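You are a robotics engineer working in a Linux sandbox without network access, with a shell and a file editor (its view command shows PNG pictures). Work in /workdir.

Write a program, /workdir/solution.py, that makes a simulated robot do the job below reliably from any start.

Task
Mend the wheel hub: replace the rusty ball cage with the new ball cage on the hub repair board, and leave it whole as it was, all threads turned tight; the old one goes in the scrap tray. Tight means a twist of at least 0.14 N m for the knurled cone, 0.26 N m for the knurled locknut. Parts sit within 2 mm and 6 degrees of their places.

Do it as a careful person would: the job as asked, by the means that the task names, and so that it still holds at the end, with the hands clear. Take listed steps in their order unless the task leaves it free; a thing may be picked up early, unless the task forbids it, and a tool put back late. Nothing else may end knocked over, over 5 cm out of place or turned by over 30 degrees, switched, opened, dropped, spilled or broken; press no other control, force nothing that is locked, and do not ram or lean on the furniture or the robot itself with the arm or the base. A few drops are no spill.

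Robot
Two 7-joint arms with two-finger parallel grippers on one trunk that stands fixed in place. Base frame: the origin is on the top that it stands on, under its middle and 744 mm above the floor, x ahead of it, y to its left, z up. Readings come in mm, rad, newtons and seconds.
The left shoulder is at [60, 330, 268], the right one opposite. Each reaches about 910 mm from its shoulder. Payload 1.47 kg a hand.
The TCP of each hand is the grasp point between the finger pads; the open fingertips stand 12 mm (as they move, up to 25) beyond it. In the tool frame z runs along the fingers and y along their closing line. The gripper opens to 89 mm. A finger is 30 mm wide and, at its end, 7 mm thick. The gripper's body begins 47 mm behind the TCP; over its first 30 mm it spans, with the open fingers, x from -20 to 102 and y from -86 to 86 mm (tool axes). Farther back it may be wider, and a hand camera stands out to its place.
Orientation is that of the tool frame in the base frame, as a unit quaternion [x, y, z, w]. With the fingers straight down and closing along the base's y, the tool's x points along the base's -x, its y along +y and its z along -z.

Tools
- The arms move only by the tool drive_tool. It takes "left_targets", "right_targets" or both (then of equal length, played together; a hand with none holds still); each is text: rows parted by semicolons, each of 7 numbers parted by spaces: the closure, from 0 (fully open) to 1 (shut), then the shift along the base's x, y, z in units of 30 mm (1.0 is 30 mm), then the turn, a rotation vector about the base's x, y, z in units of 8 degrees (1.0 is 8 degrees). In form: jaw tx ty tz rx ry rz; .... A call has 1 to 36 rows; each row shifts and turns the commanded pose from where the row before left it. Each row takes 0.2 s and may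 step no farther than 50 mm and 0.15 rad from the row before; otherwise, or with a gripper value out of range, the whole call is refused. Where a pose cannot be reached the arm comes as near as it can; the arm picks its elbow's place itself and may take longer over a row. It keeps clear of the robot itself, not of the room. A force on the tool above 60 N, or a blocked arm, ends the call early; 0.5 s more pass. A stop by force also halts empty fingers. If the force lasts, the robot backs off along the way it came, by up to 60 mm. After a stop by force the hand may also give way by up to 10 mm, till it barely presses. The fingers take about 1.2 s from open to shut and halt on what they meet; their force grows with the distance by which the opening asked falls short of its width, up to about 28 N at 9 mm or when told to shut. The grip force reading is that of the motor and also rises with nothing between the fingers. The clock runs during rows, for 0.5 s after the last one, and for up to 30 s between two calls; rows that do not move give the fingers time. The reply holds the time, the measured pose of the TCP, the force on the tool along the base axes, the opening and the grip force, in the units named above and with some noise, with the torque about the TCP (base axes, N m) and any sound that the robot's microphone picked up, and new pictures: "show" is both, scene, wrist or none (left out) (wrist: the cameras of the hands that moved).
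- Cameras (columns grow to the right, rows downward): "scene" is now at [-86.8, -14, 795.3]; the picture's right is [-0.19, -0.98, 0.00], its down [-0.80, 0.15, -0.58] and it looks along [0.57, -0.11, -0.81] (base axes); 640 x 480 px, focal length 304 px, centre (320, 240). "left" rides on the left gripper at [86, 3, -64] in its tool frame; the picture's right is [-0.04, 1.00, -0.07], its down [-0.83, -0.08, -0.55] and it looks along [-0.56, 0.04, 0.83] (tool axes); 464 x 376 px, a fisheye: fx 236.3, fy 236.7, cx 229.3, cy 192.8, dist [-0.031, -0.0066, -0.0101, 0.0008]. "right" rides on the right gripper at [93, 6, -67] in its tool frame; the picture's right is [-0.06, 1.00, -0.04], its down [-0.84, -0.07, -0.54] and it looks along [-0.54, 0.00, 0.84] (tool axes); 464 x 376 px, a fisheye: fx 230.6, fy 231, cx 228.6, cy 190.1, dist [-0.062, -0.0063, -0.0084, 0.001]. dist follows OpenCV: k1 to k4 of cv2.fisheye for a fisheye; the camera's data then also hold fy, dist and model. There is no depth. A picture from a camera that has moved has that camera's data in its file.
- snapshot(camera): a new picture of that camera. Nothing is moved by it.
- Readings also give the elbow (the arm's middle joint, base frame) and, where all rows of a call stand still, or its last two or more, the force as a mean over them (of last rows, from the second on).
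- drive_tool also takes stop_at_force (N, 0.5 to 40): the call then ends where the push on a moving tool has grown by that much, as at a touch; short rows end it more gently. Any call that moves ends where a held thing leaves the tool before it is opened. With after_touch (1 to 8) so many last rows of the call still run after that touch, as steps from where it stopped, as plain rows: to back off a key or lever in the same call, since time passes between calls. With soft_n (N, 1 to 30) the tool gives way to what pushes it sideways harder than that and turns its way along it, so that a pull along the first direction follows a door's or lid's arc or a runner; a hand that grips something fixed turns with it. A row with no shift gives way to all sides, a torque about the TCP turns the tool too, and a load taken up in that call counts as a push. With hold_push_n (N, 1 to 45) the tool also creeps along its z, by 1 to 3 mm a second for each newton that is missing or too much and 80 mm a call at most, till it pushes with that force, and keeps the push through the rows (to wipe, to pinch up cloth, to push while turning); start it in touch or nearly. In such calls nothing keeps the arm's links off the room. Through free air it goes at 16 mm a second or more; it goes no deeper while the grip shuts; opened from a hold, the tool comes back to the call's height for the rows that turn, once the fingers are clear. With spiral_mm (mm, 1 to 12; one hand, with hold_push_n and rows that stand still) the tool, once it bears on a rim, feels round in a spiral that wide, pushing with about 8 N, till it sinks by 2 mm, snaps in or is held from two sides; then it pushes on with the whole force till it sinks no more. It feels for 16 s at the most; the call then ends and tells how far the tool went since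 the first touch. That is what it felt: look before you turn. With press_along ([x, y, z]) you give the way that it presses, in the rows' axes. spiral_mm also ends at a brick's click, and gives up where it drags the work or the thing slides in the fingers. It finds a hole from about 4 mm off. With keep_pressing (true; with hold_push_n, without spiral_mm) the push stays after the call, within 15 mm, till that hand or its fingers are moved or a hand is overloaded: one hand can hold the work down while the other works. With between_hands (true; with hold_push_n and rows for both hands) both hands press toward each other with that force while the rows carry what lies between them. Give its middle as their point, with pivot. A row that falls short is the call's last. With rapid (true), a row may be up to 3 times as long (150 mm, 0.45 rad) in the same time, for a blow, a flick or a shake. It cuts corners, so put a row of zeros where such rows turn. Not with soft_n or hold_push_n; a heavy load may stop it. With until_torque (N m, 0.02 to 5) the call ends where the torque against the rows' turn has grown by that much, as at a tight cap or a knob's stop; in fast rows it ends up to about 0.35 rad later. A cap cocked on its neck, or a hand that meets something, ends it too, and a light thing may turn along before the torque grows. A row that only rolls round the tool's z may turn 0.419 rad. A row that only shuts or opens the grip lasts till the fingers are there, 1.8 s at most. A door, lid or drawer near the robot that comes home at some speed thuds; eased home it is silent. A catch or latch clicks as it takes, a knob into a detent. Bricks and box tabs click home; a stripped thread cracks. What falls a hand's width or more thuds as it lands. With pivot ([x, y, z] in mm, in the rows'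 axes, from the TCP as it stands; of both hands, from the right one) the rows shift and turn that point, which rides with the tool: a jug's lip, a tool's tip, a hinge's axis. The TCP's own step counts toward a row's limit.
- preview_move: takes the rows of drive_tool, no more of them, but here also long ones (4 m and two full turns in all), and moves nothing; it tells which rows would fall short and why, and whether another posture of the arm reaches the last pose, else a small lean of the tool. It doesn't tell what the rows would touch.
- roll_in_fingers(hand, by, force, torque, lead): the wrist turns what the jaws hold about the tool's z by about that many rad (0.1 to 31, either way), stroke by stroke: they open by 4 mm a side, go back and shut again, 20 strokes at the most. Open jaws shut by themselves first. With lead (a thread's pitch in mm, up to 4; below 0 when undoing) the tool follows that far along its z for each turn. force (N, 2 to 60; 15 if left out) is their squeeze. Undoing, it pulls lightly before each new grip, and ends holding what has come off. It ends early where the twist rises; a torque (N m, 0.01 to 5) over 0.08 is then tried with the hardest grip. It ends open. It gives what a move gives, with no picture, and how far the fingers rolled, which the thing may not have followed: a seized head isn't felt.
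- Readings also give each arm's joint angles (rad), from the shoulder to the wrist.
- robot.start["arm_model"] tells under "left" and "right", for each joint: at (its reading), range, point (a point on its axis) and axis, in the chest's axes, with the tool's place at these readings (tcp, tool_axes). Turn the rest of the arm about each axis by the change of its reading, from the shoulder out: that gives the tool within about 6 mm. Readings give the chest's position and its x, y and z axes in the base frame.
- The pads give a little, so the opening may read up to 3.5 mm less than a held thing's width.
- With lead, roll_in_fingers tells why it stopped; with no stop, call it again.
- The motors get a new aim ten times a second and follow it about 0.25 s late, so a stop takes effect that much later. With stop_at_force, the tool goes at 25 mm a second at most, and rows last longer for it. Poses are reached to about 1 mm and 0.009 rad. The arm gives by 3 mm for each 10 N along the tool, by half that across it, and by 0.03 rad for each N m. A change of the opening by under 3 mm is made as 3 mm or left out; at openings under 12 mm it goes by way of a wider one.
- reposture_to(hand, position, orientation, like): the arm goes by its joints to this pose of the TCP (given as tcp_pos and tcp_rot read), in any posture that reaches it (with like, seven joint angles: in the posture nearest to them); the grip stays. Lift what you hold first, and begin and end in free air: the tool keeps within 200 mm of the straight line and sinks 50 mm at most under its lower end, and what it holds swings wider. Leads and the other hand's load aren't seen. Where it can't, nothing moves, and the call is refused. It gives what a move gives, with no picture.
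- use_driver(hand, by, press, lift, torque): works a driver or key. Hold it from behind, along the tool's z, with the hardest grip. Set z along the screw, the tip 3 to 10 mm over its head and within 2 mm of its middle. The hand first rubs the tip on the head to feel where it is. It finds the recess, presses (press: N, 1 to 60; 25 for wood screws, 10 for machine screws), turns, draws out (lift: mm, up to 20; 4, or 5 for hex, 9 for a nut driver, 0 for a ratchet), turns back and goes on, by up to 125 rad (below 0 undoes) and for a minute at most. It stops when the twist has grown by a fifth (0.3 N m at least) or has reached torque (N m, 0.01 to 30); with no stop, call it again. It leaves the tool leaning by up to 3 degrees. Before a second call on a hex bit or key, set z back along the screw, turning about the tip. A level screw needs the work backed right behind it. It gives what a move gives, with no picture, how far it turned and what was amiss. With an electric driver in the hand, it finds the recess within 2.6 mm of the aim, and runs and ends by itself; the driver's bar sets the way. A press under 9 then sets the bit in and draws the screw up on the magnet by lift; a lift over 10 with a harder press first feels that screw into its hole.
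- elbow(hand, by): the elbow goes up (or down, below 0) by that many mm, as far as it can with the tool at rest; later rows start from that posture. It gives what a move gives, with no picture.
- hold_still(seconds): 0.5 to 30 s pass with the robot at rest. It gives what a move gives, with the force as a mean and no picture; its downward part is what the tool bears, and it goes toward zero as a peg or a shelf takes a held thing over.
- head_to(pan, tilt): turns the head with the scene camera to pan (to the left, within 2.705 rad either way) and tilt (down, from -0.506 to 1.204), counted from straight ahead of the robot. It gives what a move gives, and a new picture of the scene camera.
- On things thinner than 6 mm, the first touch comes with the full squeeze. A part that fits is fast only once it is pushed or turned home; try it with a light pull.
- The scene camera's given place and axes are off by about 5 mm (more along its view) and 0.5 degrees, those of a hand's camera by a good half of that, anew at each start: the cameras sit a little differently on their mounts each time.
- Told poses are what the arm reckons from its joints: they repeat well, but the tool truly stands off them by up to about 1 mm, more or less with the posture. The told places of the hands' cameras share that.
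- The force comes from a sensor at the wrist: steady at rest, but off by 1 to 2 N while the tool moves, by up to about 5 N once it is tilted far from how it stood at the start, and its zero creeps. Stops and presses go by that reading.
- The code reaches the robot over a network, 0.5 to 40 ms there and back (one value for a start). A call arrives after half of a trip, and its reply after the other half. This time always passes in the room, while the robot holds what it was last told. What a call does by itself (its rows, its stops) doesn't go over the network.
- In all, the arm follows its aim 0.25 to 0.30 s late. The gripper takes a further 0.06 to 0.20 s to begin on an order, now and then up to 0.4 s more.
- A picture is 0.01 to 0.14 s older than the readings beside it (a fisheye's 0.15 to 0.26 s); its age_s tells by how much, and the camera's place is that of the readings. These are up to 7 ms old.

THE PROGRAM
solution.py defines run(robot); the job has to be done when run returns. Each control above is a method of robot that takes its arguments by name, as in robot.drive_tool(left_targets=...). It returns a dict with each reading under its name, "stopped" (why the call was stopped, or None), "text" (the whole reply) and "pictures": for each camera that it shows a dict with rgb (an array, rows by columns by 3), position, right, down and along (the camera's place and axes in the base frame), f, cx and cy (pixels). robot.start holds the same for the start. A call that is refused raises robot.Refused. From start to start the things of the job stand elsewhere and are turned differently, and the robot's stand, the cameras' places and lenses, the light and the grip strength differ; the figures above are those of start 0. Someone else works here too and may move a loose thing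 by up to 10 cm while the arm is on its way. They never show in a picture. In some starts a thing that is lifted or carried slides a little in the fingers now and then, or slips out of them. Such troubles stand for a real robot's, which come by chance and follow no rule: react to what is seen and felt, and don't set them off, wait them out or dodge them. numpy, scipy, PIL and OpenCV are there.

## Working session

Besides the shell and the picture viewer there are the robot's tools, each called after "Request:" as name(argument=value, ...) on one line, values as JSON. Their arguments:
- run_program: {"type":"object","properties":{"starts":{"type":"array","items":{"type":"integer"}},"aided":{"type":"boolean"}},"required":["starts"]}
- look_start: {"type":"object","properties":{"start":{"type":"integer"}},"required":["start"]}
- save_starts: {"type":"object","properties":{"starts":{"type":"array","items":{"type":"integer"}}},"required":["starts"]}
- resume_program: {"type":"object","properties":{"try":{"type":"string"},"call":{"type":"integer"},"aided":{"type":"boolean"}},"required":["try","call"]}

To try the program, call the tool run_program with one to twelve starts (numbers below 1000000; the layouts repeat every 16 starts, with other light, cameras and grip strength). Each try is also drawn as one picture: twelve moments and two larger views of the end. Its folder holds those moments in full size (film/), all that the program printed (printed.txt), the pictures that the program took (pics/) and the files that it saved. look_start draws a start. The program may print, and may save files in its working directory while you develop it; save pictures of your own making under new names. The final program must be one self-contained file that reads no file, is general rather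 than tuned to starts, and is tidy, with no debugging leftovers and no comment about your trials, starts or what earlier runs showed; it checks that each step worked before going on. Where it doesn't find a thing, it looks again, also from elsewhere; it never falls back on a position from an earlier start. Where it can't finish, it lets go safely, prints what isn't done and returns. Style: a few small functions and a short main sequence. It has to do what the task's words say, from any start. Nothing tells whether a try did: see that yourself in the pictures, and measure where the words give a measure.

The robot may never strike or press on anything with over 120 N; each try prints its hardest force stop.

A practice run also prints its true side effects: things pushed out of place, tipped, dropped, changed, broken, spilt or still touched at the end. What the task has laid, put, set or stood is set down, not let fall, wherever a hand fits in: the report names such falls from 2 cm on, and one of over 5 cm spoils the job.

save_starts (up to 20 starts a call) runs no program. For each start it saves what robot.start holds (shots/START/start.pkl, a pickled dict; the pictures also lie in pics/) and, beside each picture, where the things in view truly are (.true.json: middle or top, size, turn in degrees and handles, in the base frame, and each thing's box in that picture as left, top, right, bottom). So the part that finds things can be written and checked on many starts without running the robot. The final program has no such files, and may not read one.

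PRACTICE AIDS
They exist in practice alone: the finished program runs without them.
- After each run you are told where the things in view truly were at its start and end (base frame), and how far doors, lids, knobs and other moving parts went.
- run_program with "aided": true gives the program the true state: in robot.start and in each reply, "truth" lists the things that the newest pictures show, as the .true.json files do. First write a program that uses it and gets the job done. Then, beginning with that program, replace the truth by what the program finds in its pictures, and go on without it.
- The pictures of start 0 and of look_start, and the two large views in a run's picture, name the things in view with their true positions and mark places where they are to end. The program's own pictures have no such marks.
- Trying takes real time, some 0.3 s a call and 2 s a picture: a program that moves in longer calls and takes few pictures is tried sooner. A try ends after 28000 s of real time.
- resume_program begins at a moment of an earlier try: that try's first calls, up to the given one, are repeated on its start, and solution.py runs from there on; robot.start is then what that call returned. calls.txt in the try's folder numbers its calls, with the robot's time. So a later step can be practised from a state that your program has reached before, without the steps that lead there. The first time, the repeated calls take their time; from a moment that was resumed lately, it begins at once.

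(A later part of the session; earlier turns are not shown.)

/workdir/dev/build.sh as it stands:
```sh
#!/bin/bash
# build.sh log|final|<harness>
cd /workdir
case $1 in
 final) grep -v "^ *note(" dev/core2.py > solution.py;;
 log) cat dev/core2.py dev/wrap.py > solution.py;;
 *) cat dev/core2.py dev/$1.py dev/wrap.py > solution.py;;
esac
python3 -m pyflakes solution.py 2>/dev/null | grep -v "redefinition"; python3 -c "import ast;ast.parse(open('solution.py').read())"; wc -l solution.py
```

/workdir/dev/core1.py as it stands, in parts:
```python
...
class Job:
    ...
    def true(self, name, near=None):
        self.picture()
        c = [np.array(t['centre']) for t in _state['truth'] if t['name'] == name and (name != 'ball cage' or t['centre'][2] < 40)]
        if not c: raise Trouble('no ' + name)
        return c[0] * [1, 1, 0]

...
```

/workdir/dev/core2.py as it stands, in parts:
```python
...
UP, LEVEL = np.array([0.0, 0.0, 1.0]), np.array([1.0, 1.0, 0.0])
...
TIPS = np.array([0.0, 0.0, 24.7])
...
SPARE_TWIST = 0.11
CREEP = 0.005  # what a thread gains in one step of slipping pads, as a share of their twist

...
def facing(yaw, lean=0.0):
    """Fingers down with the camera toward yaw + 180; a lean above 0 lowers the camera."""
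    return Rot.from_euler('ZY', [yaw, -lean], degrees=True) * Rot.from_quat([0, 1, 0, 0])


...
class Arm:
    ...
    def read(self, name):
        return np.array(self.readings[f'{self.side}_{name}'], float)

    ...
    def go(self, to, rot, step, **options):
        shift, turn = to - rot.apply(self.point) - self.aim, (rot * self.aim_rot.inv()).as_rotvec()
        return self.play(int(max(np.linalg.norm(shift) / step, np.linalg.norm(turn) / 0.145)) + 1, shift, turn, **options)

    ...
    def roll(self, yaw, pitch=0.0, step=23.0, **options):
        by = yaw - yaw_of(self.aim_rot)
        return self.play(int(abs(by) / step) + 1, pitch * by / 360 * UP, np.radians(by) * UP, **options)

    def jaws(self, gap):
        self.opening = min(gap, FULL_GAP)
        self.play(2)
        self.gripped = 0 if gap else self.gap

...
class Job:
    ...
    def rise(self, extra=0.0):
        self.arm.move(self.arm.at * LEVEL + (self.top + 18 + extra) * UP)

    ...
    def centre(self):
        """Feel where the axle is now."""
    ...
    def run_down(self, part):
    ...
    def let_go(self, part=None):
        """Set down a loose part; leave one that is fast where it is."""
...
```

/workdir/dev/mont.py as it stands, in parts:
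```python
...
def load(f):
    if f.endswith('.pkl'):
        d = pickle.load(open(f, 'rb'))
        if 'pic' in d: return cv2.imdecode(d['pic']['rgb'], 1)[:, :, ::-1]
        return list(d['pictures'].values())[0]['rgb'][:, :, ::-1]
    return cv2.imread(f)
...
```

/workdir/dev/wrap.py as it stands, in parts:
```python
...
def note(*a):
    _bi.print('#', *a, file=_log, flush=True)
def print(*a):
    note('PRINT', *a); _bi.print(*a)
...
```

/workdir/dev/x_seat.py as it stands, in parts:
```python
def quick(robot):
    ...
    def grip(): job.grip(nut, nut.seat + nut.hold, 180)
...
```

```bash
cd /workdir && sed -n '1,/return job, arm, yaws, twist/p' dev/x_seat.py > dev/x_hold.py && cat >> dev/x_hold.py <<'E'

def run(robot):
    job, arm, yaws, twist = quick(robot)
    nut = job.nut
    job.run_down(nut); job.grip(nut, nut.seat + nut.hold, 285); arm.roll(15, step=1.5); arm.jaws(nut.width + 8)
    V = [(0, 0, 0, 0), (0, -5, 0, 0), (0, 4, 0, 0), (0, 7, 0, 0), (5, 0, 0, 0), (9, 0, 0, 0), (12, 0, 0, 0), (14, 0, 0, 0), (-9, 0, 0, 0), (-13, 0, 0, 0),
         (0, 0, 3, 0), (0, -4, 6, 0), (0, 0, 0, 1.5), (0, 0, 0, -1.5), (0, 0, 0, 0)]
    for i, (dx, dz, cock, push) in enumerate(V):
        if i % 2 == 0: job.rise(); job.centre()
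        arm.point = TIPS + (dx, 0, 0)
        P = job.axle + (nut.seat + nut.hold + dz) * UP
        R = lambda y: facing(y) * Rot.from_euler('x', cock, degrees=True)
        arm.go(P, R(210), 5); arm.jaws(0); g = arm.gap; f0 = arm.force
        out = []
        for y in 210 - 2.5 * np.arange(1, 23):
            arm.go(P + R(y).apply([0, push, 0]), R(y), 5)
            lever = arm.read('tcp_pos') - P
            out.append(arm.read('torque')[2] + np.cross(lever, arm.force)[2] / 1000)
        note('RES', (dx, dz, cock, push), 'g', g, arm.gap, 'mean %.2f top' % np.mean(out[4:]), np.sort(out)[-3:], 'F', np.round(arm.rot.inv().apply(arm.force)))
        arm.jaws(nut.width + 8); arm.point = TIPS
        arm.go(job.axle + (nut.seat + 3) * UP, facing(180), 5)
    arm.jaws(35); job.rise(); job.let_go()
E
dev/build.sh x_hold
```

```text
1011 solution.py
```

Request:
run_program(starts=[205,209,117], aided=true)

```text
start 205: the program ran to its end; ended at 592 s after 546 calls; force stops 0; side effects: none; picture: runs/039_start205/film.png
truly, at the start (base frame, mm): hub shell middle [360.0, -217.0, 91.0], turned -16.0 degrees; ball cage middle [560.0, -250.0, 24.0], turned 19.0 degrees; knurled cone middle [360.0, -217.0, 130.0], turned -16.0 degrees; knurled locknut middle [360.0, -217.0, 148.0], turned -16.0 degrees; rusty ball cage middle [360.0, -217.0, 125.0], turned -16.0 degrees; overhaul scrap top [531.0, -136.0, 14.0], turned -94.0 degrees; wheel hub leaflet middle [391.0, 151.0, 125.0], turned -9.0 degrees; scrap tray middle [531.0, -136.0, 24.0], turned -94.0 degrees; hub repair board middle [416.0, -203.0, 23.0], turned 0.0 degrees; axle stand middle [360.0, -217.0, 84.0], turned -16.0 degrees
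truly, at the end (base frame, mm): hub shell middle [365.0, -222.0, 91.0], turned -17.0 degrees; ball cage middle [566.0, -252.0, 24.0], turned 20.0 degrees; knurled cone middle [365.0, -222.0, 130.0], turned -18.0 degrees; knurled locknut middle [365.0, -222.0, 148.0], turned -49.0 degrees; rusty ball cage middle [365.0, -222.0, 125.0], turned -17.0 degrees; overhaul scrap top [537.0, -139.0, 14.0], turned -94.0 degrees; axle stand middle [365.0, -222.0, 84.0], turned -16.0 degrees; wheel hub leaflet middle [391.0, 151.0, 125.0], turned -9.0 degrees; hub repair board middle [422.0, -207.0, 23.0], turned 0.0 degrees; scrap tray middle [537.0, -139.0, 24.0], turned -94.0 degrees

start 209: the program ran to its end; ended at 568 s after 546 calls; force stops 0; side effects: none; picture: runs/039_start209/film.png
truly, at the start (base frame, mm): ball cage middle [510.0, -259.0, 22.0], turned 1.0 degrees; hub shell middle [319.0, -238.0, 92.0], turned -13.0 degrees; ball cage middle [319.0, -238.0, 126.0], turned -13.0 degrees; axle spacer middle [319.0, -238.0, 143.0], turned -13.0 degrees; knurled cone middle [319.0, -238.0, 132.0], turned -13.0 degrees; knurled locknut middle [319.0, -238.0, 151.0], turned -13.0 degrees; overhaul scrap top [497.0, -127.0, 13.0], turned 166.0 degrees; wheel hub leaflet middle [319.0, 87.0, 129.0], turned 4.0 degrees; axle stand middle [319.0, -238.0, 84.0], turned -13.0 degrees; hub repair board middle [369.0, -217.0, 20.0], turned 1.0 degrees; scrap tray middle [497.0, -127.0, 23.0], turned 166.0 degrees
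truly, at the end (base frame, mm): ball cage middle [511.0, -261.0, 22.0], turned 1.0 degrees; hub shell middle [321.0, -241.0, 92.0], turned -14.0 degrees; knurled cone middle [321.0, -241.0, 132.0], turned -14.0 degrees; knurled locknut middle [321.0, -241.0, 150.0], turned -57.0 degrees; overhaul scrap top [498.0, -129.0, 13.0], turned 166.0 degrees; axle stand middle [321.0, -241.0, 84.0], turned -14.0 degrees; wheel hub leaflet middle [319.0, 87.0, 129.0], turned 4.0 degrees; hub repair board middle [370.0, -220.0, 20.0], turned 1.0 degrees; scrap tray middle [498.0, -129.0, 23.0], turned 166.0 degrees

start 117: the program ran to its end; ended at 438 s after 380 calls; force stops 0; side effects: overhaul axle is still touched; picture: runs/039_start117/film.png
truly, at the start (base frame, mm): ball cage middle [520.0, -218.0, 22.0], turned 6.0 degrees; hub shell middle [335.0, -230.0, 91.0], turned 4.0 degrees; ball cage middle [335.0, -230.0, 125.0], turned 4.0 degrees; axle spacer middle [335.0, -230.0, 142.0], turned 4.0 degrees; knurled cone middle [335.0, -230.0, 131.0], turned 4.0 degrees; knurled locknut middle [335.0, -230.0, 150.0], turned -151.0 degrees; overhaul scrap top [451.0, -136.0, 13.0], turned -142.0 degrees; wheel hub leaflet middle [361.0, 131.0, 137.0], turned -2.0 degrees; scrap tray middle [451.0, -136.0, 22.0], turned -142.0 degrees; hub repair board middle [385.0, -195.0, 20.0], turned 8.0 degrees; axle stand middle [335.0, -230.0, 84.0], turned 4.0 degrees
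truly, at the end (base frame, mm): ball cage middle [521.0, -219.0, 22.0], turned 6.0 degrees; hub shell middle [321.0, -246.0, 91.0], turned -14.0 degrees; ball cage middle [321.0, -246.0, 125.0], turned -14.0 degrees; axle spacer middle [320.0, -246.0, 141.0], turned -16.0 degrees; knurled cone middle [320.0, -246.0, 131.0], turned -14.0 degrees; knurled locknut middle [320.0, -246.0, 149.0], turned -23.0 degrees; overhaul scrap top [452.0, -137.0, 13.0], turned -142.0 degrees; axle stand middle [320.0, -246.0, 84.0], turned -14.0 degrees; hub repair board middle [386.0, -196.0, 20.0], turned 8.0 degrees; scrap tray middle [452.0, -137.0, 22.0], turned -142.0 degrees; wheel hub leaflet middle [361.0, 131.0, 137.0], turned -2.0 degrees
e "solution.py", line 421, in centre
    raise Trouble('the axle is not felt')
<run_path>.Trouble: the axle is not felt
```

```bash
cd /workdir; for f in runs/039*/log.txt; do echo $f; grep -hE "RES" $f | cut -c7-100; done
```

```text
runs/039_start117/log.txt
(0, 0, 0, 0) g 23.8 23.0 mean 0.13 top [0.19 0.2  0.2 ] F [0. 0. 4.]
(0, -5, 0, 0) g 23.8 23.0 mean 0.12 top [0.15 0.19 0.19] F [-0. -0.  1.]
(0, 4, 0, 0) g 23.8 23.8 mean 0.12 top [0.17 0.2  0.2 ] F [ 0.  0. -2.]
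(0, 7, 0, 0) g 23.8 23.8 mean 0.12 top [0.17 0.17 0.21] F [0. 0. 0.]
(5, 0, 0, 0) g 23.8 23.8 mean 0.13 top [0.19 0.21 0.21] F [-2. -0.  4.]
(9, 0, 0, 0) g 23.8 23.8 mean 0.13 top [0.17 0.2  0.21] F [1. 3. 3.]
(12, 0, 0, 0) g 23.8 20.7 mean 0.18 top [0.25 0.27 0.27] F [-17.  -3.  -1.]
(14, 0, 0, 0) g 20.3 0.0 mean 0.03 top [0.05 0.05 0.06] F [-13.   9.  -1.]
(-9, 0, 0, 0) g 23.8 23.8 mean 0.13 top [0.19 0.19 0.2 ] F [1. 2. 3.]
(-13, 0, 0, 0) g 23.0 0.0 mean 0.06 top [0.17 0.18 0.18] F [14. -1. -2.]
runs/039_start205/log.txt
(0, 0, 0, 0) g 23.2 22.8 mean 0.13 top [0.18 0.2  0.21] F [-2.  1.  3.]
(0, -5, 0, 0) g 23.2 22.8 mean 0.12 top [0.18 0.18 0.19] F [-0. -0.  1.]
(0, 4, 0, 0) g 23.2 23.2 mean 0.13 top [0.18 0.21 0.22] F [-0.  0. -2.]
(0, 7, 0, 0) g 23.2 23.2 mean 0.12 top [0.16 0.18 0.19] F [ 0.  0. -2.]
(5, 0, 0, 0) g 23.2 23.2 mean 0.13 top [0.19 0.2  0.2 ] F [-3. -0.  3.]
(9, 0, 0, 0) g 23.2 23.2 mean 0.14 top [0.19 0.19 0.23] F [2. 3. 3.]
(12, 0, 0, 0) g 23.2 20.8 mean 0.16 top [0.25 0.26 0.27] F [-16.  -2.  -1.]
(14, 0, 0, 0) g 22.8 0.0 mean -0.01 top [0.05 0.09 0.13] F [-16.   6.  -1.]
(-9, 0, 0, 0) g 23.2 23.2 mean 0.14 top [0.19 0.2  0.23] F [-1. -3.  4.]
(-13, 0, 0, 0) g 23.2 20.8 mean 0.12 top [0.21 0.24 0.25] F [ 7. -0.  0.]
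(0, 0, 3, 0) g 23.2 23.5 mean 0.12 top [0.17 0.17 0.17] F [-1. -3.  2.]
(0, -4, 6, 0) g 23.5 23.5 mean 0.12 top [0.16 0.16 0.17] F [ 1. -3.  0.]
(0, 0, 0, 1.5) g 22.8 23.2 mean 0.13 top [0.2  0.2  0.22] F [-3. -7. -0.]
(0, 0, 0, -1.5) g 22.8 23.2 mean 0.12 top [0.18 0.18 0.19] F [ 0.  5. -0.]
(0, 0, 0, 0) g 22.8 23.2 mean 0.13 top [0.19 0.2  0.2 ] F [-1. -0.  3.]
runs/039_start209/log.txt
(0, 0, 0, 0) g 24.1 23.5 mean 0.19 top [0.24 0.24 0.25] F [-3. -5. -1.]
(0, -5, 0, 0) g 23.5 23.5 mean 0.18 top [0.24 0.25 0.26] F [-1. -3. -1.]
(0, 4, 0, 0) g 24.1 24.1 mean 0.19 top [0.25 0.27 0.28] F [ 1.  4. -1.]
(0, 7, 0, 0) g 24.1 24.1 mean 0.19 top [0.24 0.24 0.24] F [ 1.  3. -1.]
(5, 0, 0, 0) g 23.5 24.1 mean 0.19 top [0.25 0.25 0.26] F [-3. -2. -1.]
(9, 0, 0, 0) g 23.5 24.1 mean 0.18 top [0.22 0.24 0.25] F [ 2.  0. -1.]
(12, 0, 0, 0) g 23.5 23.2 mean 0.20 top [0.32 0.33 0.33] F [-13.  -1.  -4.]
(14, 0, 0, 0) g 23.5 22.3 mean 0.18 top [0.24 0.26 0.26] F [-13.  -0.  -7.]
(-9, 0, 0, 0) g 23.5 23.5 mean 0.21 top [0.26 0.3  0.31] F [ 0. -4.  7.]
(-13, 0, 0, 0) g 23.5 22.9 mean 0.20 top [0.31 0.32 0.32] F [12.  2. -0.]
(0, 0, 3, 0) g 24.1 24.1 mean 0.20 top [0.26 0.27 0.3 ] F [-4. -5. -1.]
(0, -4, 6, 0) g 24.4 24.4 mean 0.20 top [0.24 0.25 0.26] F [-0. -5. -1.]
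(0, 0, 0, 1.5) g 24.1 23.5 mean 0.19 top [0.25 0.25 0.25] F [-1. -6. -2.]
(0, 0, 0, -1.5) g 23.5 23.5 mean 0.20 top [0.25 0.25 0.3 ] F [ 3.  5. -1.]
(0, 0, 0, 0) g 24.1 23.5 mean 0.20 top [0.28 0.28 0.29] F [-2. -1.  5.]
```

```bash
cd /workdir && ls runs | tail -4 && cmp dev/final_v1.py <(grep -v "^ *note(" dev/core2.py) && echo "core2 == final_v1"; ls runs/036_start202 runs/036_start202/film; cat runs/036_start202/printed.txt; head -c 1200 runs/036_start202/calls.txt; grep -n "reposture" runs/036_start202/calls.txt | cut -c1-60 | tr '\n' ';' | cut -c1-2200
```

```text
038_start209
039_start117
039_start205
039_start209
core2 == final_v1
runs/036_start202:
calls.txt
film
film.png
pics
printed.txt
solution.py

runs/036_start202/film:
00_0s.png
01_52s.png
02_88s.png
03_146s.png
04_236s.png
05_367s.png
06_503s.png
07_691s.png
08_855s.png
09_1054s.png
10_1240s.png
11_1462s.png
Trouble: the fingers do not get hold of the cone.
The cone took a twist of 0.21 N m.
The locknut took a twist of 0.22 N m.
The hub is together again. Not confirmed: the pads slip on the locknut before 0.26 N m is felt.
1 0.8 s drive_tool
2 2.8 s drive_tool
3 6.6 s reposture_to
4 7.8 s drive_tool
5 10.1 s drive_tool
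6 11.5 s head_to
7 14.6 s drive_tool
8 15.4 s drive_tool
9 15.4 s snapshot
10 16.8 s drive_tool
11 17.6 s drive_tool
12 17.6 s snapshot
13 20.6 s drive_tool
14 23.6 s drive_tool
15 24.4 s drive_tool
16 24.4 s snapshot
17 27.4 s drive_tool
18 28.4 s drive_tool
19 34.0 s drive_tool
20 35.1 s drive_tool
21 36.3 s drive_tool
22 37.1 s drive_tool
23 37.1 s snapshot
24 38.3 s drive_tool
25 40.3 s drive_tool
26 44.6 s drive_tool
27 46.8 s drive_tool
28 49.8 s drive_tool
29 50.5 s drive_tool
30 50.6 s snapshot
31 52.0 s drive_tool
32 52.8 s drive_tool
33 52.8 s snapshot
34 53.6 s drive_tool
35 54.4 s drive_tool
36 54.4 s snapshot
37 55.6 s drive_tool
38 56.4 s drive_tool
39 56.4 s snapshot
40 58.7 s drive_tool
41 59.4 s drive_tool
42 59.5 s snapshot
43 60.8 s drive_tool
44 61.6 s drive_tool
45 61.6 s snapshot
46 63.2 s drive_tool
47 64.0 s drive_tool
48 64.0 s snapshot
49 66.4 s drive_tool
50 67.1 s drive_tool
51 67.2 s snapshot
52 68.7 s drive_tool
53 70.3 s drive_tool
54 70.3 s snapshot
55 72.3 s drive_tool
56 73.0 s drive_tool
57 73.0 s snapshot
58 74.4 s drive_tool
59 76.4 s drive_tool
60 3:3 6.6 s reposture_to;60:60 79.1 s reposture_to;64:64 87.7 s reposture_to;136:136 207.1 s reposture_to;170:170 252.5 s reposture_to;242:242 372.2 s reposture_to;253:253 390.1 s reposture_to;287:287 440.3 s reposture_to;320:320 496.1 s reposture_to;374:374 595.6 s reposture_to;418:418 657.9 s reposture_to;422:422 665.8 s reposture_to;459:459 720.7 s reposture_to;467:467 731.9 s reposture_to;501:501 781.3 s reposture_to;654:654 1002.1 s reposture_to;698:698 1063.9 s reposture_to;1019:1019 1453.4 s reposture_to;
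```

View /workdir/runs/036_start202/film.png

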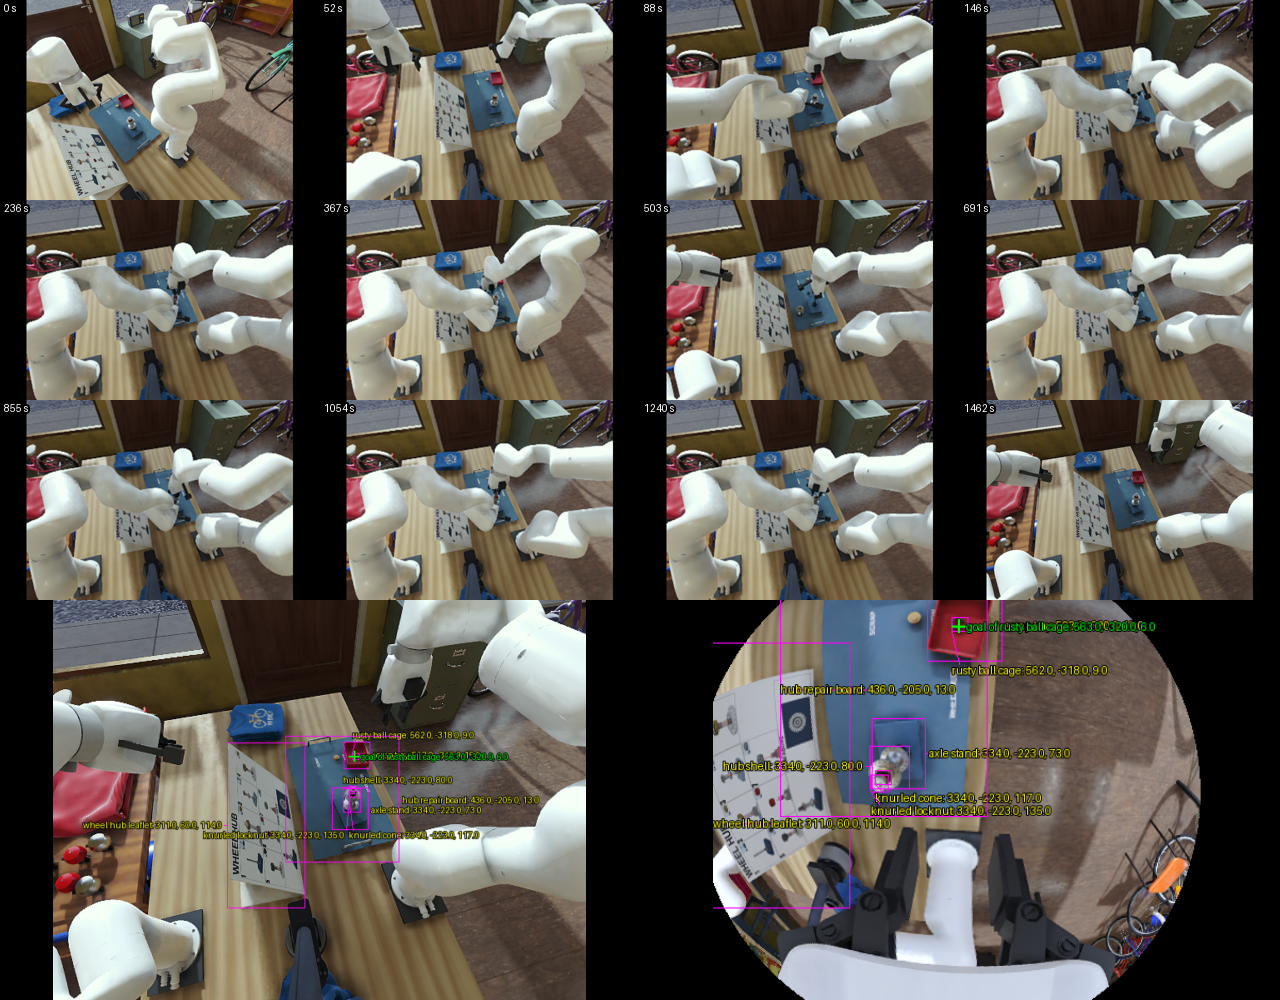

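```bash
cd /workdir && dev/build.sh final; awk '$1>=415 && $1<=500 && /snapshot/' runs/036_start202/calls.txt; ls runs/036_start202/pics | grep png | tail -12 | tr '\n' ' '; python3 - <<'E'
import cv2,glob,numpy as np
F=sorted(glob.glob('/workdir/runs/036_start202/pics/*.png'))
snaps=[l.split()[0] for l in open('/workdir/runs/036_start202/calls.txt') if 'snapshot' in l or 'head_to' in l]
print(len(F),len(snaps))
F=F[-len(snaps):]
sel=[f for f,n in zip(F,snaps) if 415<=int(n)<=500]
print(sel)
cv2.imwrite('/tmp/v.png',np.hstack([cv2.imread(f) for f in (sel[0],sel[1],sel[-1])]))
E
```

```text
908 solution.py
443 696.8 s snapshot
470 735.7 s snapshot
474 742.5 s snapshot
494 770.9 s snapshot
497 773.3 s snapshot
330_right.png 359_right.png 378_right.png 435_right.png 492_right.png 520_right.png 524_right.png 545_right.png 548_right.png 574_right.png 725_right.png 770_right.png 35 32
['/workdir/runs/036_start202/pics/492_right.png', '/workdir/runs/036_start202/pics/520_right.png', '/workdir/runs/036_start202/pics/524_right.png', '/workdir/runs/036_start202/pics/545_right.png', '/workdir/runs/036_start202/pics/548_right.png']
```

View /tmp/v.png

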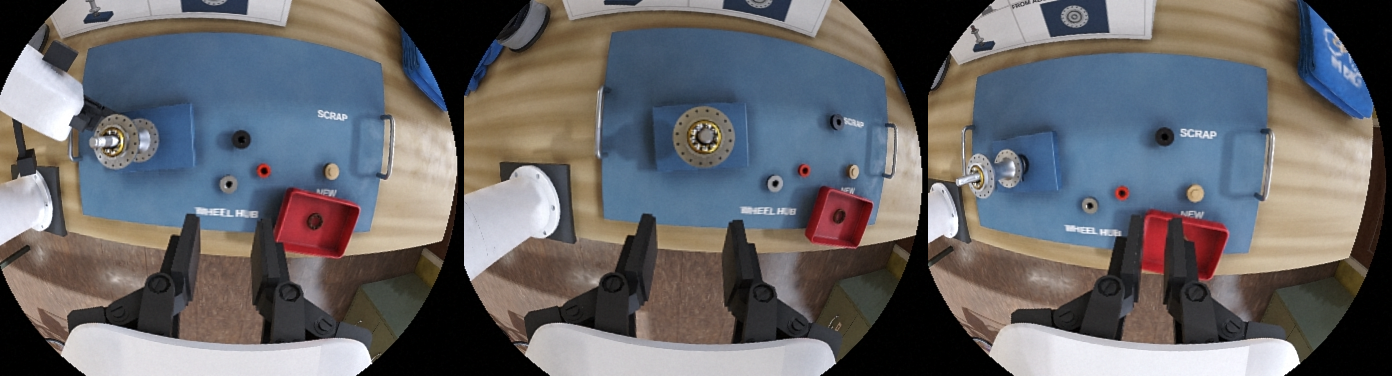

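```bash
cd /workdir && sed -i 's/^CREEP = 0.005  # what a thread gains in one step/CREEP = 0.0035  # what a thread gains in one step/' dev/core2.py && dev/build.sh final && diff dev/final_v1.py solution.py; cp solution.py dev/final_v2.py
```

```text
908 solution.py
33c33
< CREEP = 0.005  # what a thread gains in one step of slipping pads, as a share of their twist
---
> CREEP = 0.0035  # what a thread gains in one step of slipping pads, as a share of their twist
```

Request:
run_program(starts=[212,213,214,215,216,217,218,219,220,221,222,223])

```text
start 212: the program ran to its end; ended at 994 s after 667 calls; force stops 0; side effects: none; picture: runs/040_start212/film.png
truly, at the start (base frame, mm): hub shell middle [350.0, -197.0, 95.0], turned -7.0 degrees; ball cage middle [567.0, -210.0, 25.0], turned 4.0 degrees; axle spacer middle [350.0, -197.0, 147.0], turned -7.0 degrees; knurled cone middle [350.0, -197.0, 136.0], turned 116.0 degrees; knurled locknut middle [350.0, -197.0, 157.0], turned 80.0 degrees; rusty ball cage middle [350.0, -197.0, 130.0], turned -7.0 degrees; overhaul scrap top [496.0, -309.0, 15.0], turned 82.0 degrees; wheel hub leaflet middle [355.0, 154.0, 123.0], turned 3.0 degrees; scrap tray middle [496.0, -309.0, 24.0], turned 82.0 degrees; axle stand middle [350.0, -197.0, 87.0], turned -7.0 degrees; hub repair board middle [419.0, -177.0, 23.0], turned 5.0 degrees
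truly, at the end (base frame, mm): hub shell middle [353.0, -202.0, 95.0], turned -7.0 degrees; ball cage middle [353.0, -202.0, 130.0], turned 56.0 degrees; knurled cone middle [352.0, -202.0, 135.0], turned 78.0 degrees; knurled locknut middle [352.0, -202.0, 154.0], turned 52.0 degrees; rusty ball cage middle [492.0, -313.0, 18.0], turned -10.0 degrees; overhaul scrap top [498.0, -312.0, 15.0], turned 83.0 degrees; wheel hub leaflet middle [355.0, 154.0, 123.0], turned 3.0 degrees; scrap tray middle [498.0, -312.0, 24.0], turned 83.0 degrees; axle stand middle [352.0, -202.0, 87.0], turned -7.0 degrees; hub repair board middle [421.0, -180.0, 23.0], turned 5.0 degrees
The cone took a twist of 0.26 N m.
The locknut took a twist of 0.32 N m.
The hub is together again.

start 213: the program ran to its end; ended at 1064 s after 669 calls; force stops 0; side effects: none; picture: runs/040_start213/film.png
truly, at the start (base frame, mm): ball cage middle [520.0, -218.0, 22.0], turned 6.0 degrees; hub shell middle [335.0, -230.0, 91.0], turned 4.0 degrees; ball cage middle [335.0, -230.0, 125.0], turned 4.0 degrees; axle spacer middle [335.0, -230.0, 142.0], turned 4.0 degrees; knurled cone middle [335.0, -230.0, 131.0], turned 4.0 degrees; knurled locknut middle [335.0, -230.0, 150.0], turned -151.0 degrees; overhaul scrap top [451.0, -136.0, 13.0], turned -142.0 degrees; wheel hub leaflet middle [361.0, 131.0, 137.0], turned -2.0 degrees; axle stand middle [335.0, -230.0, 84.0], turned 4.0 degrees; scrap tray middle [451.0, -136.0, 22.0], turned -142.0 degrees; hub repair board middle [385.0, -195.0, 20.0], turned 8.0 degrees
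truly, at the end (base frame, mm): ball cage middle [338.0, -235.0, 57.0], turned 7.0 degrees; hub shell middle [338.0, -235.0, 91.0], turned 4.0 degrees; knurled cone middle [337.0, -236.0, 131.0], turned -51.0 degrees; knurled locknut middle [337.0, -236.0, 149.0], turned 135.0 degrees; rusty ball cage middle [452.0, -140.0, 16.0], turned 74.0 degrees; overhaul scrap top [453.0, -139.0, 13.0], turned -142.0 degrees; wheel hub leaflet middle [361.0, 131.0, 137.0], turned -2.0 degrees; axle stand middle [337.0, -236.0, 84.0], turned 5.0 degrees; hub repair board middle [387.0, -198.0, 20.0], turned 8.0 degrees; scrap tray middle [453.0, -139.0, 22.0], turned -142.0 degrees
The cone took a twist of 0.27 N m.
The locknut took a twist of 0.37 N m.
The hub is together again.

start 214: the program ran to its end; ended at 2210 s after 1685 calls; force stops 0; side effects: none; picture: runs/040_start214/film.png
truly, at the start (base frame, mm): hub shell middle [324.0, -206.0, 86.0], turned 16.0 degrees; ball cage middle [525.0, -240.0, 19.0], turned -4.0 degrees; axle spacer middle [324.0, -206.0, 136.0], turned 16.0 degrees; knurled cone middle [324.0, -206.0, 125.0], turned 16.0 degrees; knurled locknut middle [324.0, -206.0, 145.0], turned 164.0 degrees; rusty ball cage middle [324.0, -206.0, 120.0], turned 16.0 degrees; overhaul scrap top [508.0, -118.0, 10.0], turned -180.0 degrees; wheel hub leaflet middle [403.0, 144.0, 117.0], turned 1.0 degrees; scrap tray middle [508.0, -118.0, 21.0], turned -180.0 degrees; axle stand middle [324.0, -206.0, 79.0], turned 16.0 degrees; hub repair board middle [389.0, -200.0, 17.0], turned 1.0 degrees; folded blue t-shirt middle [781.0, -66.0, 45.0]
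truly, at the end (base frame, mm): hub shell middle [326.0, -212.0, 86.0], turned 15.0 degrees; ball cage middle [326.0, -212.0, 120.0], turned 10.0 degrees; axle spacer middle [326.0, -212.0, 136.0], turned 65.0 degrees; knurled cone middle [326.0, -212.0, 125.0], turned 149.0 degrees; knurled locknut middle [326.0, -212.0, 144.0], turned -13.0 degrees; rusty ball cage middle [515.0, -127.0, 14.0], turned 30.0 degrees; overhaul scrap top [509.0, -121.0, 10.0], turned -179.0 degrees; wheel hub leaflet middle [403.0, 144.0, 117.0], turned 1.0 degrees; axle stand middle [326.0, -212.0, 79.0], turned 15.0 degrees; hub repair board middle [390.0, -204.0, 17.0], turned 2.0 degrees; scrap tray middle [509.0, -121.0, 21.0], turned -179.0 degrees
Trouble: stopped in row 6 (right hand): the held thing left the tool; the commanded pose is now the measured one.
Trouble: stopped in row 2 (right hand): the held thing left the tool; the commanded pose is now the measured one.
Trouble: stopped in row 3 (right hand): the held thing left the tool; the commanded pose is now the measured one.
The cone took a twist of 0.22 N m.
Trouble: stopped in row 4 (right hand): the held thing left the tool; the commanded pose is now the measured one.
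The locknut took a twist of 0.21 N m.
The hub is together again. Not confirmed: the pads slip on the locknut before 0.26 N m is felt.

start 215: the program ran to its end; ended at 1201 s after 757 calls; force stops 0; side effects: none; picture: runs/040_start215/film.png
truly, at the start (base frame, mm): ball cage middle [564.0, -197.0, 20.0], turned 5.0 degrees; hub shell middle [351.0, -202.0, 94.0], turned -7.0 degrees; ball cage middle [351.0, -202.0, 130.0], turned -7.0 degrees; axle spacer middle [351.0, -202.0, 147.0], turned -7.0 degrees; knurled cone middle [351.0, -202.0, 136.0], turned -7.0 degrees; knurled locknut middle [351.0, -202.0, 157.0], turned 75.0 degrees; overhaul scrap top [550.0, -111.0, 10.0], turned 34.0 degrees; wheel hub leaflet middle [389.0, 134.0, 119.0], turned 19.0 degrees; axle stand middle [351.0, -202.0, 86.0], turned -7.0 degrees; hub repair board middle [425.0, -165.0, 18.0], turned 5.0 degrees
truly, at the end (base frame, mm): ball cage middle [353.0, -207.0, 57.0], turned 7.0 degrees; hub shell middle [353.0, -207.0, 94.0], turned -8.0 degrees; knurled cone middle [354.0, -207.0, 136.0], turned -23.0 degrees; knurled locknut middle [354.0, -207.0, 156.0], turned 73.0 degrees; rusty ball cage middle [553.0, -140.0, 14.0], turned 46.0 degrees; overhaul scrap top [555.0, -140.0, 10.0], turned 16.0 degrees; axle stand middle [354.0, -207.0, 86.0], turned -7.0 degrees; wheel hub leaflet middle [389.0, 134.0, 119.0], turned 19.0 degrees; hub repair board middle [427.0, -168.0, 18.0], turned 5.0 degrees; scrap tray middle [555.0, -140.0, 21.0], turned 16.0 degrees
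Trouble: the fingers do not get hold of the cone.
The cone took a twist of 0.30 N m.
The locknut took a twist of 0.40 N m.
The hub is together again.

start 216: the program ran to its end; ended at 1162 s after 728 calls; force stops 0; side effects: none; picture: runs/040_start216/film.png
truly, at the start (base frame, mm): ball cage middle [507.0, -309.0, 22.0], turned -5.0 degrees; hub shell middle [323.0, -254.0, 97.0], turned 1.0 degrees; ball cage middle [323.0, -254.0, 134.0], turned 1.0 degrees; axle spacer middle [323.0, -254.0, 152.0], turned 1.0 degrees; knurled cone middle [323.0, -254.0, 140.0], turned 1.0 degrees; knurled locknut middle [323.0, -254.0, 160.0], turned 1.0 degrees; overhaul scrap top [513.0, -226.0, 13.0], turned -178.0 degrees; wheel hub leaflet middle [408.0, 77.0, 129.0], turned -5.0 degrees; axle stand middle [323.0, -254.0, 90.0], turned 1.0 degrees; hub repair board middle [373.0, -253.0, 20.0], turned -5.0 degrees
truly, at the end (base frame, mm): ball cage middle [325.0, -258.0, 61.0], turned -3.0 degrees; hub shell middle [325.0, -258.0, 97.0], turned 2.0 degrees; knurled cone middle [324.0, -258.0, 140.0], turned 127.0 degrees; knurled locknut middle [324.0, -258.0, 160.0], turned -128.0 degrees; rusty ball cage middle [512.0, -229.0, 17.0], turned 73.0 degrees; overhaul scrap top [515.0, -229.0, 13.0], turned -178.0 degrees; axle stand middle [324.0, -258.0, 90.0], turned 2.0 degrees; hub repair board middle [374.0, -256.0, 20.0], turned -5.0 degrees; wheel hub leaflet middle [408.0, 77.0, 129.0], turned -5.0 degrees; scrap tray middle [515.0, -229.0, 24.0], turned -178.0 degrees; bicycle bell middle [253.0, 428.0, 43.0], turned 43.0 degrees
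The cone took a twist of 0.31 N m.
The locknut took a twist of 0.36 N m.
The hub is together again.

start 217: the program ran to its end; ended at 1213 s after 806 calls; force stops 0; side effects: none; picture: runs/040_start217/film.png
truly, at the start (base frame, mm): ball cage middle [539.0, -189.0, 22.0], turned 7.0 degrees; hub shell middle [342.0, -173.0, 93.0], turned 9.0 degrees; ball cage middle [342.0, -173.0, 128.0], turned 9.0 degrees; axle spacer middle [342.0, -173.0, 145.0], turned 9.0 degrees; knurled cone middle [342.0, -173.0, 134.0], turned 9.0 degrees; knurled locknut middle [342.0, -173.0, 153.0], turned 9.0 degrees; overhaul scrap top [522.0, -84.0, 13.0], turned 121.0 degrees; wheel hub leaflet middle [316.0, 143.0, 121.0], turned 20.0 degrees; axle stand middle [342.0, -173.0, 86.0], turned 9.0 degrees; scrap tray middle [522.0, -84.0, 23.0], turned 121.0 degrees; hub repair board middle [403.0, -162.0, 20.0], turned 7.0 degrees
truly, at the end (base frame, mm): ball cage middle [343.0, -178.0, 58.0], turned 7.0 degrees; hub shell middle [343.0, -178.0, 93.0], turned 10.0 degrees; ball cage middle [343.0, -178.0, 128.0], turned 11.0 degrees; knurled cone middle [343.0, -178.0, 134.0], turned 88.0 degrees; knurled locknut middle [343.0, -178.0, 153.0], turned -18.0 degrees; rusty ball cage middle [524.0, -87.0, 17.0], turned 79.0 degrees; overhaul scrap top [524.0, -86.0, 13.0], turned 122.0 degrees; wheel hub leaflet middle [316.0, 143.0, 121.0], turned 20.0 degrees; axle stand middle [343.0, -178.0, 86.0], turned 10.0 degrees; hub repair board middle [404.0, -165.0, 20.0], turned 7.0 degrees; scrap tray middle [524.0, -86.0, 23.0], turned 122.0 degrees
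Trouble: the fingers do not get hold of the cone.
The cone took a twist of 0.29 N m.
The locknut took a twist of 0.33 N m.
The hub is together again.

start 218: the program ran to its end; ended at 1242 s after 862 calls; force stops 0; side effects: none; picture: runs/040_start218/film.png
truly, at the start (base frame, mm): ball cage middle [565.0, -239.0, 15.0], turned -9.0 degrees; hub shell middle [332.0, -214.0, 80.0], turned -4.0 degrees; ball cage middle [332.0, -214.0, 112.0], turned -4.0 degrees; knurled cone middle [332.0, -214.0, 117.0], turned -4.0 degrees; knurled locknut middle [332.0, -214.0, 136.0], turned 146.0 degrees; overhaul scrap top [555.0, -306.0, 6.0], turned -8.0 degrees; wheel hub leaflet middle [311.0, 60.0, 114.0], turned -3.0 degrees; axle stand middle [332.0, -214.0, 73.0], turned -4.0 degrees; hub repair board middle [427.0, -195.0, 13.0], turned 0.0 degrees; scrap tray middle [555.0, -306.0, 15.0], turned -8.0 degrees
truly, at the end (base frame, mm): ball cage middle [333.0, -219.0, 47.0], turned -143.0 degrees; hub shell middle [333.0, -218.0, 80.0], turned -10.0 degrees; ball cage middle [333.0, -219.0, 112.0], turned -10.0 degrees; knurled cone middle [334.0, -219.0, 117.0], turned 142.0 degrees; knurled locknut middle [334.0, -219.0, 135.0], turned 135.0 degrees; rusty ball cage middle [559.0, -318.0, 9.0], turned 60.0 degrees; overhaul scrap top [559.0, -317.0, 6.0], turned -6.0 degrees; axle stand middle [334.0, -219.0, 73.0], turned -4.0 degrees; scrap tray middle [559.0, -317.0, 15.0], turned -6.0 degrees; wheel hub leaflet middle [311.0, 60.0, 114.0], turned -3.0 degrees; hub repair board middle [428.0, -198.0, 13.0], turned 0.0 degrees
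The cone took a twist of 0.24 N m.
The locknut took a twist of 0.26 N m.
The hub is together again.

start 219: the program ran to its end; ended at 983 s after 636 calls; force stops 0; side effects: none; picture: runs/040_start219/film.png
truly, at the start (base frame, mm): hub shell middle [362.0, -230.0, 95.0], turned -6.0 degrees; ball cage middle [568.0, -258.0, 26.0], turned -1.0 degrees; axle spacer middle [362.0, -230.0, 146.0], turned -6.0 degrees; knurled cone middle [362.0, -230.0, 135.0], turned -6.0 degrees; knurled locknut middle [362.0, -230.0, 155.0], turned -128.0 degrees; rusty ball cage middle [362.0, -230.0, 130.0], turned -6.0 degrees; overhaul scrap top [553.0, -163.0, 16.0], turned -82.0 degrees; wheel hub leaflet middle [412.0, 118.0, 140.0], turned -1.0 degrees; axle stand middle [362.0, -230.0, 88.0], turned -6.0 degrees; scrap tray middle [553.0, -163.0, 27.0], turned -82.0 degrees; hub repair board middle [422.0, -209.0, 24.0], turned -1.0 degrees
truly, at the end (base frame, mm): hub shell middle [364.0, -234.0, 95.0], turned -6.0 degrees; ball cage middle [364.0, -234.0, 129.0], turned 54.0 degrees; knurled cone middle [364.0, -234.0, 135.0], turned 21.0 degrees; knurled locknut middle [364.0, -234.0, 154.0], turned 174.0 degrees; rusty ball cage middle [555.0, -172.0, 20.0], turned -9.0 degrees; overhaul scrap top [555.0, -166.0, 16.0], turned -82.0 degrees; axle stand middle [364.0, -234.0, 88.0], turned -6.0 degrees; wheel hub leaflet middle [412.0, 118.0, 140.0], turned -1.0 degrees; hub repair board middle [423.0, -211.0, 24.0], turned -1.0 degrees; scrap tray middle [555.0, -166.0, 27.0], turned -82.0 degrees
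The cone took a twist of 0.25 N m.
The locknut took a twist of 0.33 N m.
The hub is together again.

start 220: the program ran to its end; ended at 1035 s after 661 calls; force stops 0; side effects: none; picture: runs/040_start220/film.png
truly, at the start (base frame, mm): hub shell middle [290.0, -219.0, 85.0], turned -4.0 degrees; ball cage middle [531.0, -230.0, 20.0], turned 21.0 degrees; axle spacer middle [290.0, -219.0, 133.0], turned -4.0 degrees; knurled cone middle [290.0, -219.0, 123.0], turned 74.0 degrees; knurled locknut middle [290.0, -219.0, 140.0], turned -4.0 degrees; rusty ball cage middle [290.0, -219.0, 117.0], turned -4.0 degrees; overhaul scrap top [437.0, -114.0, 11.0], turned -13.0 degrees; wheel hub leaflet middle [369.0, 74.0, 132.0], turned 3.0 degrees; scrap tray middle [437.0, -114.0, 22.0], turned -13.0 degrees; hub repair board middle [385.0, -192.0, 19.0], turned 3.0 degrees; axle stand middle [290.0, -219.0, 78.0], turned -4.0 degrees; folded blue t-shirt middle [791.0, -30.0, 45.0]
truly, at the end (base frame, mm): hub shell middle [293.0, -223.0, 85.0], turned -4.0 degrees; ball cage middle [292.0, -224.0, 117.0], turned 70.0 degrees; axle spacer middle [292.0, -224.0, 133.0], turned 82.0 degrees; knurled cone middle [292.0, -223.0, 122.0], turned 67.0 degrees; knurled locknut middle [292.0, -223.0, 140.0], turned -10.0 degrees; rusty ball cage middle [439.0, -120.0, 14.0], turned 2.0 degrees; overhaul scrap top [438.0, -116.0, 11.0], turned -13.0 degrees; wheel hub leaflet middle [369.0, 74.0, 132.0], turned 3.0 degrees; axle stand middle [292.0, -223.0, 78.0], turned -3.0 degrees; hub repair board middle [386.0, -195.0, 19.0], turned 3.0 degrees; scrap tray middle [438.0, -116.0, 22.0], turned -13.0 degrees
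The cone took a twist of 0.26 N m.
The locknut took a twist of 0.32 N m.
The hub is together again.

start 221: the program ran to its end; ended at 956 s after 601 calls; force stops 0; side effects: none; picture: runs/040_start221/film.png
truly, at the start (base frame, mm): hub shell middle [360.0, -217.0, 91.0], turned -16.0 degrees; ball cage middle [560.0, -250.0, 24.0], turned 19.0 degrees; axle spacer middle [360.0, -217.0, 141.0], turned -16.0 degrees; knurled cone middle [360.0, -217.0, 130.0], turned -16.0 degrees; knurled locknut middle [360.0, -217.0, 148.0], turned -16.0 degrees; rusty ball cage middle [360.0, -217.0, 125.0], turned -16.0 degrees; overhaul scrap top [531.0, -136.0, 14.0], turned -94.0 degrees; wheel hub leaflet middle [391.0, 151.0, 125.0], turned -9.0 degrees; axle stand middle [360.0, -217.0, 84.0], turned -16.0 degrees; scrap tray middle [531.0, -136.0, 24.0], turned -94.0 degrees; hub repair board middle [416.0, -203.0, 23.0], turned 0.0 degrees
truly, at the end (base frame, mm): hub shell middle [363.0, -221.0, 91.0], turned -16.0 degrees; ball cage middle [362.0, -221.0, 125.0], turned 77.0 degrees; axle spacer middle [362.0, -221.0, 141.0], turned 60.0 degrees; knurled cone middle [362.0, -221.0, 130.0], turned 51.0 degrees; knurled locknut middle [362.0, -221.0, 149.0], turned 28.0 degrees; rusty ball cage middle [532.0, -139.0, 18.0], turned -13.0 degrees; overhaul scrap top [534.0, -138.0, 14.0], turned -94.0 degrees; axle stand middle [362.0, -221.0, 84.0], turned -15.0 degrees; wheel hub leaflet middle [391.0, 151.0, 125.0], turned -9.0 degrees; hub repair board middle [417.0, -206.0, 23.0], turned 0.0 degrees; scrap tray middle [534.0, -138.0, 24.0], turned -94.0 degrees
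The cone took a twist of 0.25 N m.
The locknut took a twist of 0.38 N m.
The hub is together again.

start 222: the program ran to its end; ended at 968 s after 639 calls; force stops 0; side effects: none; picture: runs/040_start222/film.png
truly, at the start (base frame, mm): hub shell middle [319.0, -221.0, 86.0], turned -17.0 degrees; ball cage middle [546.0, -244.0, 20.0], turned 167.0 degrees; axle spacer middle [319.0, -221.0, 134.0], turned -17.0 degrees; knurled cone middle [319.0, -221.0, 124.0], turned 125.0 degrees; knurled locknut middle [319.0, -221.0, 142.0], turned -71.0 degrees; rusty ball cage middle [319.0, -221.0, 119.0], turned -17.0 degrees; overhaul scrap top [554.0, -135.0, 11.0], turned 104.0 degrees; wheel hub leaflet middle [425.0, 81.0, 125.0], turned 9.0 degrees; scrap tray middle [554.0, -135.0, 22.0], turned 104.0 degrees; hub repair board middle [412.0, -202.0, 18.0], turned 0.0 degrees; axle stand middle [319.0, -221.0, 79.0], turned -17.0 degrees
truly, at the end (base frame, mm): hub shell middle [321.0, -225.0, 86.0], turned -16.0 degrees; ball cage middle [321.0, -225.0, 118.0], turned -149.0 degrees; axle spacer middle [321.0, -224.0, 134.0], turned 60.0 degrees; knurled cone middle [320.0, -225.0, 124.0], turned 71.0 degrees; knurled locknut middle [320.0, -225.0, 142.0], turned -3.0 degrees; rusty ball cage middle [554.0, -147.0, 15.0], turned -17.0 degrees; overhaul scrap top [555.0, -137.0, 11.0], turned 104.0 degrees; axle stand middle [320.0, -225.0, 79.0], turned -16.0 degrees; wheel hub leaflet middle [425.0, 81.0, 125.0], turned 9.0 degrees; hub repair board middle [413.0, -205.0, 18.0], turned 1.0 degrees; scrap tray middle [555.0, -137.0, 22.0], turned 104.0 degrees
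The cone took a twist of 0.25 N m.
The locknut took a twist of 0.32 N m.
The hub is together again.

start 223: the program ran to its end; ended at 1013 s after 636 calls; force stops 0; side effects: none; picture: runs/040_start223/film.png
truly, at the start (base frame, mm): hub shell middle [322.0, -221.0, 93.0], turned 9.0 degrees; ball cage middle [545.0, -290.0, 18.0], turned -67.0 degrees; axle spacer middle [322.0, -221.0, 147.0], turned 9.0 degrees; knurled cone middle [322.0, -221.0, 136.0], turned 9.0 degrees; knurled locknut middle [322.0, -221.0, 156.0], turned 9.0 degrees; rusty ball cage middle [322.0, -221.0, 130.0], turned 9.0 degrees; overhaul scrap top [540.0, -188.0, 7.0], turned -8.0 degrees; wheel hub leaflet middle [437.0, 84.0, 133.0], turned 5.0 degrees; axle stand middle [322.0, -221.0, 85.0], turned 9.0 degrees; hub repair board middle [402.0, -230.0, 16.0], turned -5.0 degrees; scrap tray middle [540.0, -188.0, 17.0], turned -8.0 degrees
truly, at the end (base frame, mm): hub shell middle [325.0, -226.0, 93.0], turned 11.0 degrees; ball cage middle [325.0, -225.0, 130.0], turned -5.0 degrees; knurled cone middle [325.0, -226.0, 136.0], turned -38.0 degrees; knurled locknut middle [325.0, -226.0, 156.0], turned 155.0 degrees; rusty ball cage middle [541.0, -192.0, 11.0], turned 12.0 degrees; overhaul scrap top [542.0, -190.0, 7.0], turned -8.0 degrees; axle stand middle [325.0, -226.0, 85.0], turned 10.0 degrees; hub repair board middle [403.0, -233.0, 16.0], turned -5.0 degrees; wheel hub leaflet middle [437.0, 84.0, 133.0], turned 5.0 degrees; scrap tray middle [542.0, -190.0, 17.0], turned -8.0 degrees
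The cone took a twist of 0.27 N m.
The locknut took a twist of 0.37 N m.
The hub is together again.
```

```bash
cd /workdir; for d in runs/*_start*; do s=${d#*start}; if [ $((s%16)) = 4 ] && [ -f $d/log.txt ]; then echo $d $(grep -h "TRUE knurled locknut" $d/log.txt | sed -n '1p;$p' | awk '{print $6}') / $(grep -h "TRUE axle spacer" $d/log.txt | sed -n '1p;$p' | awk '{print $6}') $(grep -h "STACK" $d/log.txt | awk '{print $3,$NF}' | tr '\n' ',' | cut -c1-200); fi; done 2>/dev/null | tail -8; python3 - <<'E'
import cv2,numpy as np,json,glob
T=[]
for s in range(212,224):
    im=cv2.imread(f'/workdir/runs/040_start{s}/film.png')[600:1000,720:1210]
    cv2.putText(im,str(s),(5,30),0,1,(255,255,255),2); T.append(cv2.resize(im,(392,320),interpolation=cv2.INTER_AREA))
cv2.imwrite('/tmp/v.png',np.vstack([np.hstack(T[i:i+4]) for i in (0,4,8)]))
for f in glob.glob('/workdir/shots/4/pics/*.true.json')[:3]:
    d=json.load(open(f)); d=d if isinstance(d,list) else next(v for v in d.values() if isinstance(v,list))
    print([(t['name'],t.get('foot_top_z')) for t in d if any(w in t['name'] for w in('knurled','spacer'))])
E
```

```text
runs/019_start20 157 157 / 147 147
runs/020_start20 157 15 / 147 15 locknut 3.05,spacer 1.32,
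runs/021_start4 157 11 / 147 15 locknut 2.95,spacer 1.23,cone 1.31,
runs/022_start20 157 154 / 147 146 locknut 3.14,spacer 1.31,cone 1.37,new 1.04,cone 5.17,cone 0.97,spacer 0.81,locknut 7.94,locknut 0.94,
runs/022_start36 157 154 / 147 146 locknut 3.24,spacer 1.19,cone 1.24,new 0.7,cone 5.14,cone 0.74,spacer 0.89,locknut 7.74,locknut 1.04,
runs/031_start116 / locknut 2.94,spacer 0.99,cone 1.04,new 0.6,cone 4.54,cone 0.64,spacer 0.69,locknut 7.74,locknut 0.74,
runs/032_start132 157 15 / 147 15 locknut 3.04,spacer 1.3,cone 1.36,hub 1.12,hub 1.12,
runs/033_start148 157 15 / 147 20 locknut 3.14,locknut -6.36,spacer 1.31,spacer -6.29,spacer -6.49,spacer -6.49,spacer -5.59,
[('axle spacer', [143.0, 151.0]), ('knurled cone', [128.0, 143.0]), ('knurled locknut', [153.0, 161.0])]
[('axle spacer', [143.0, 151.0]), ('knurled cone', [128.0, 143.0]), ('knurled locknut', [153.0, 161.0])]
[('axle spacer', [143.0, 151.0]), ('knurled cone', [128.0, 143.0]), ('knurled locknut', [153.0, 161.0])]
```

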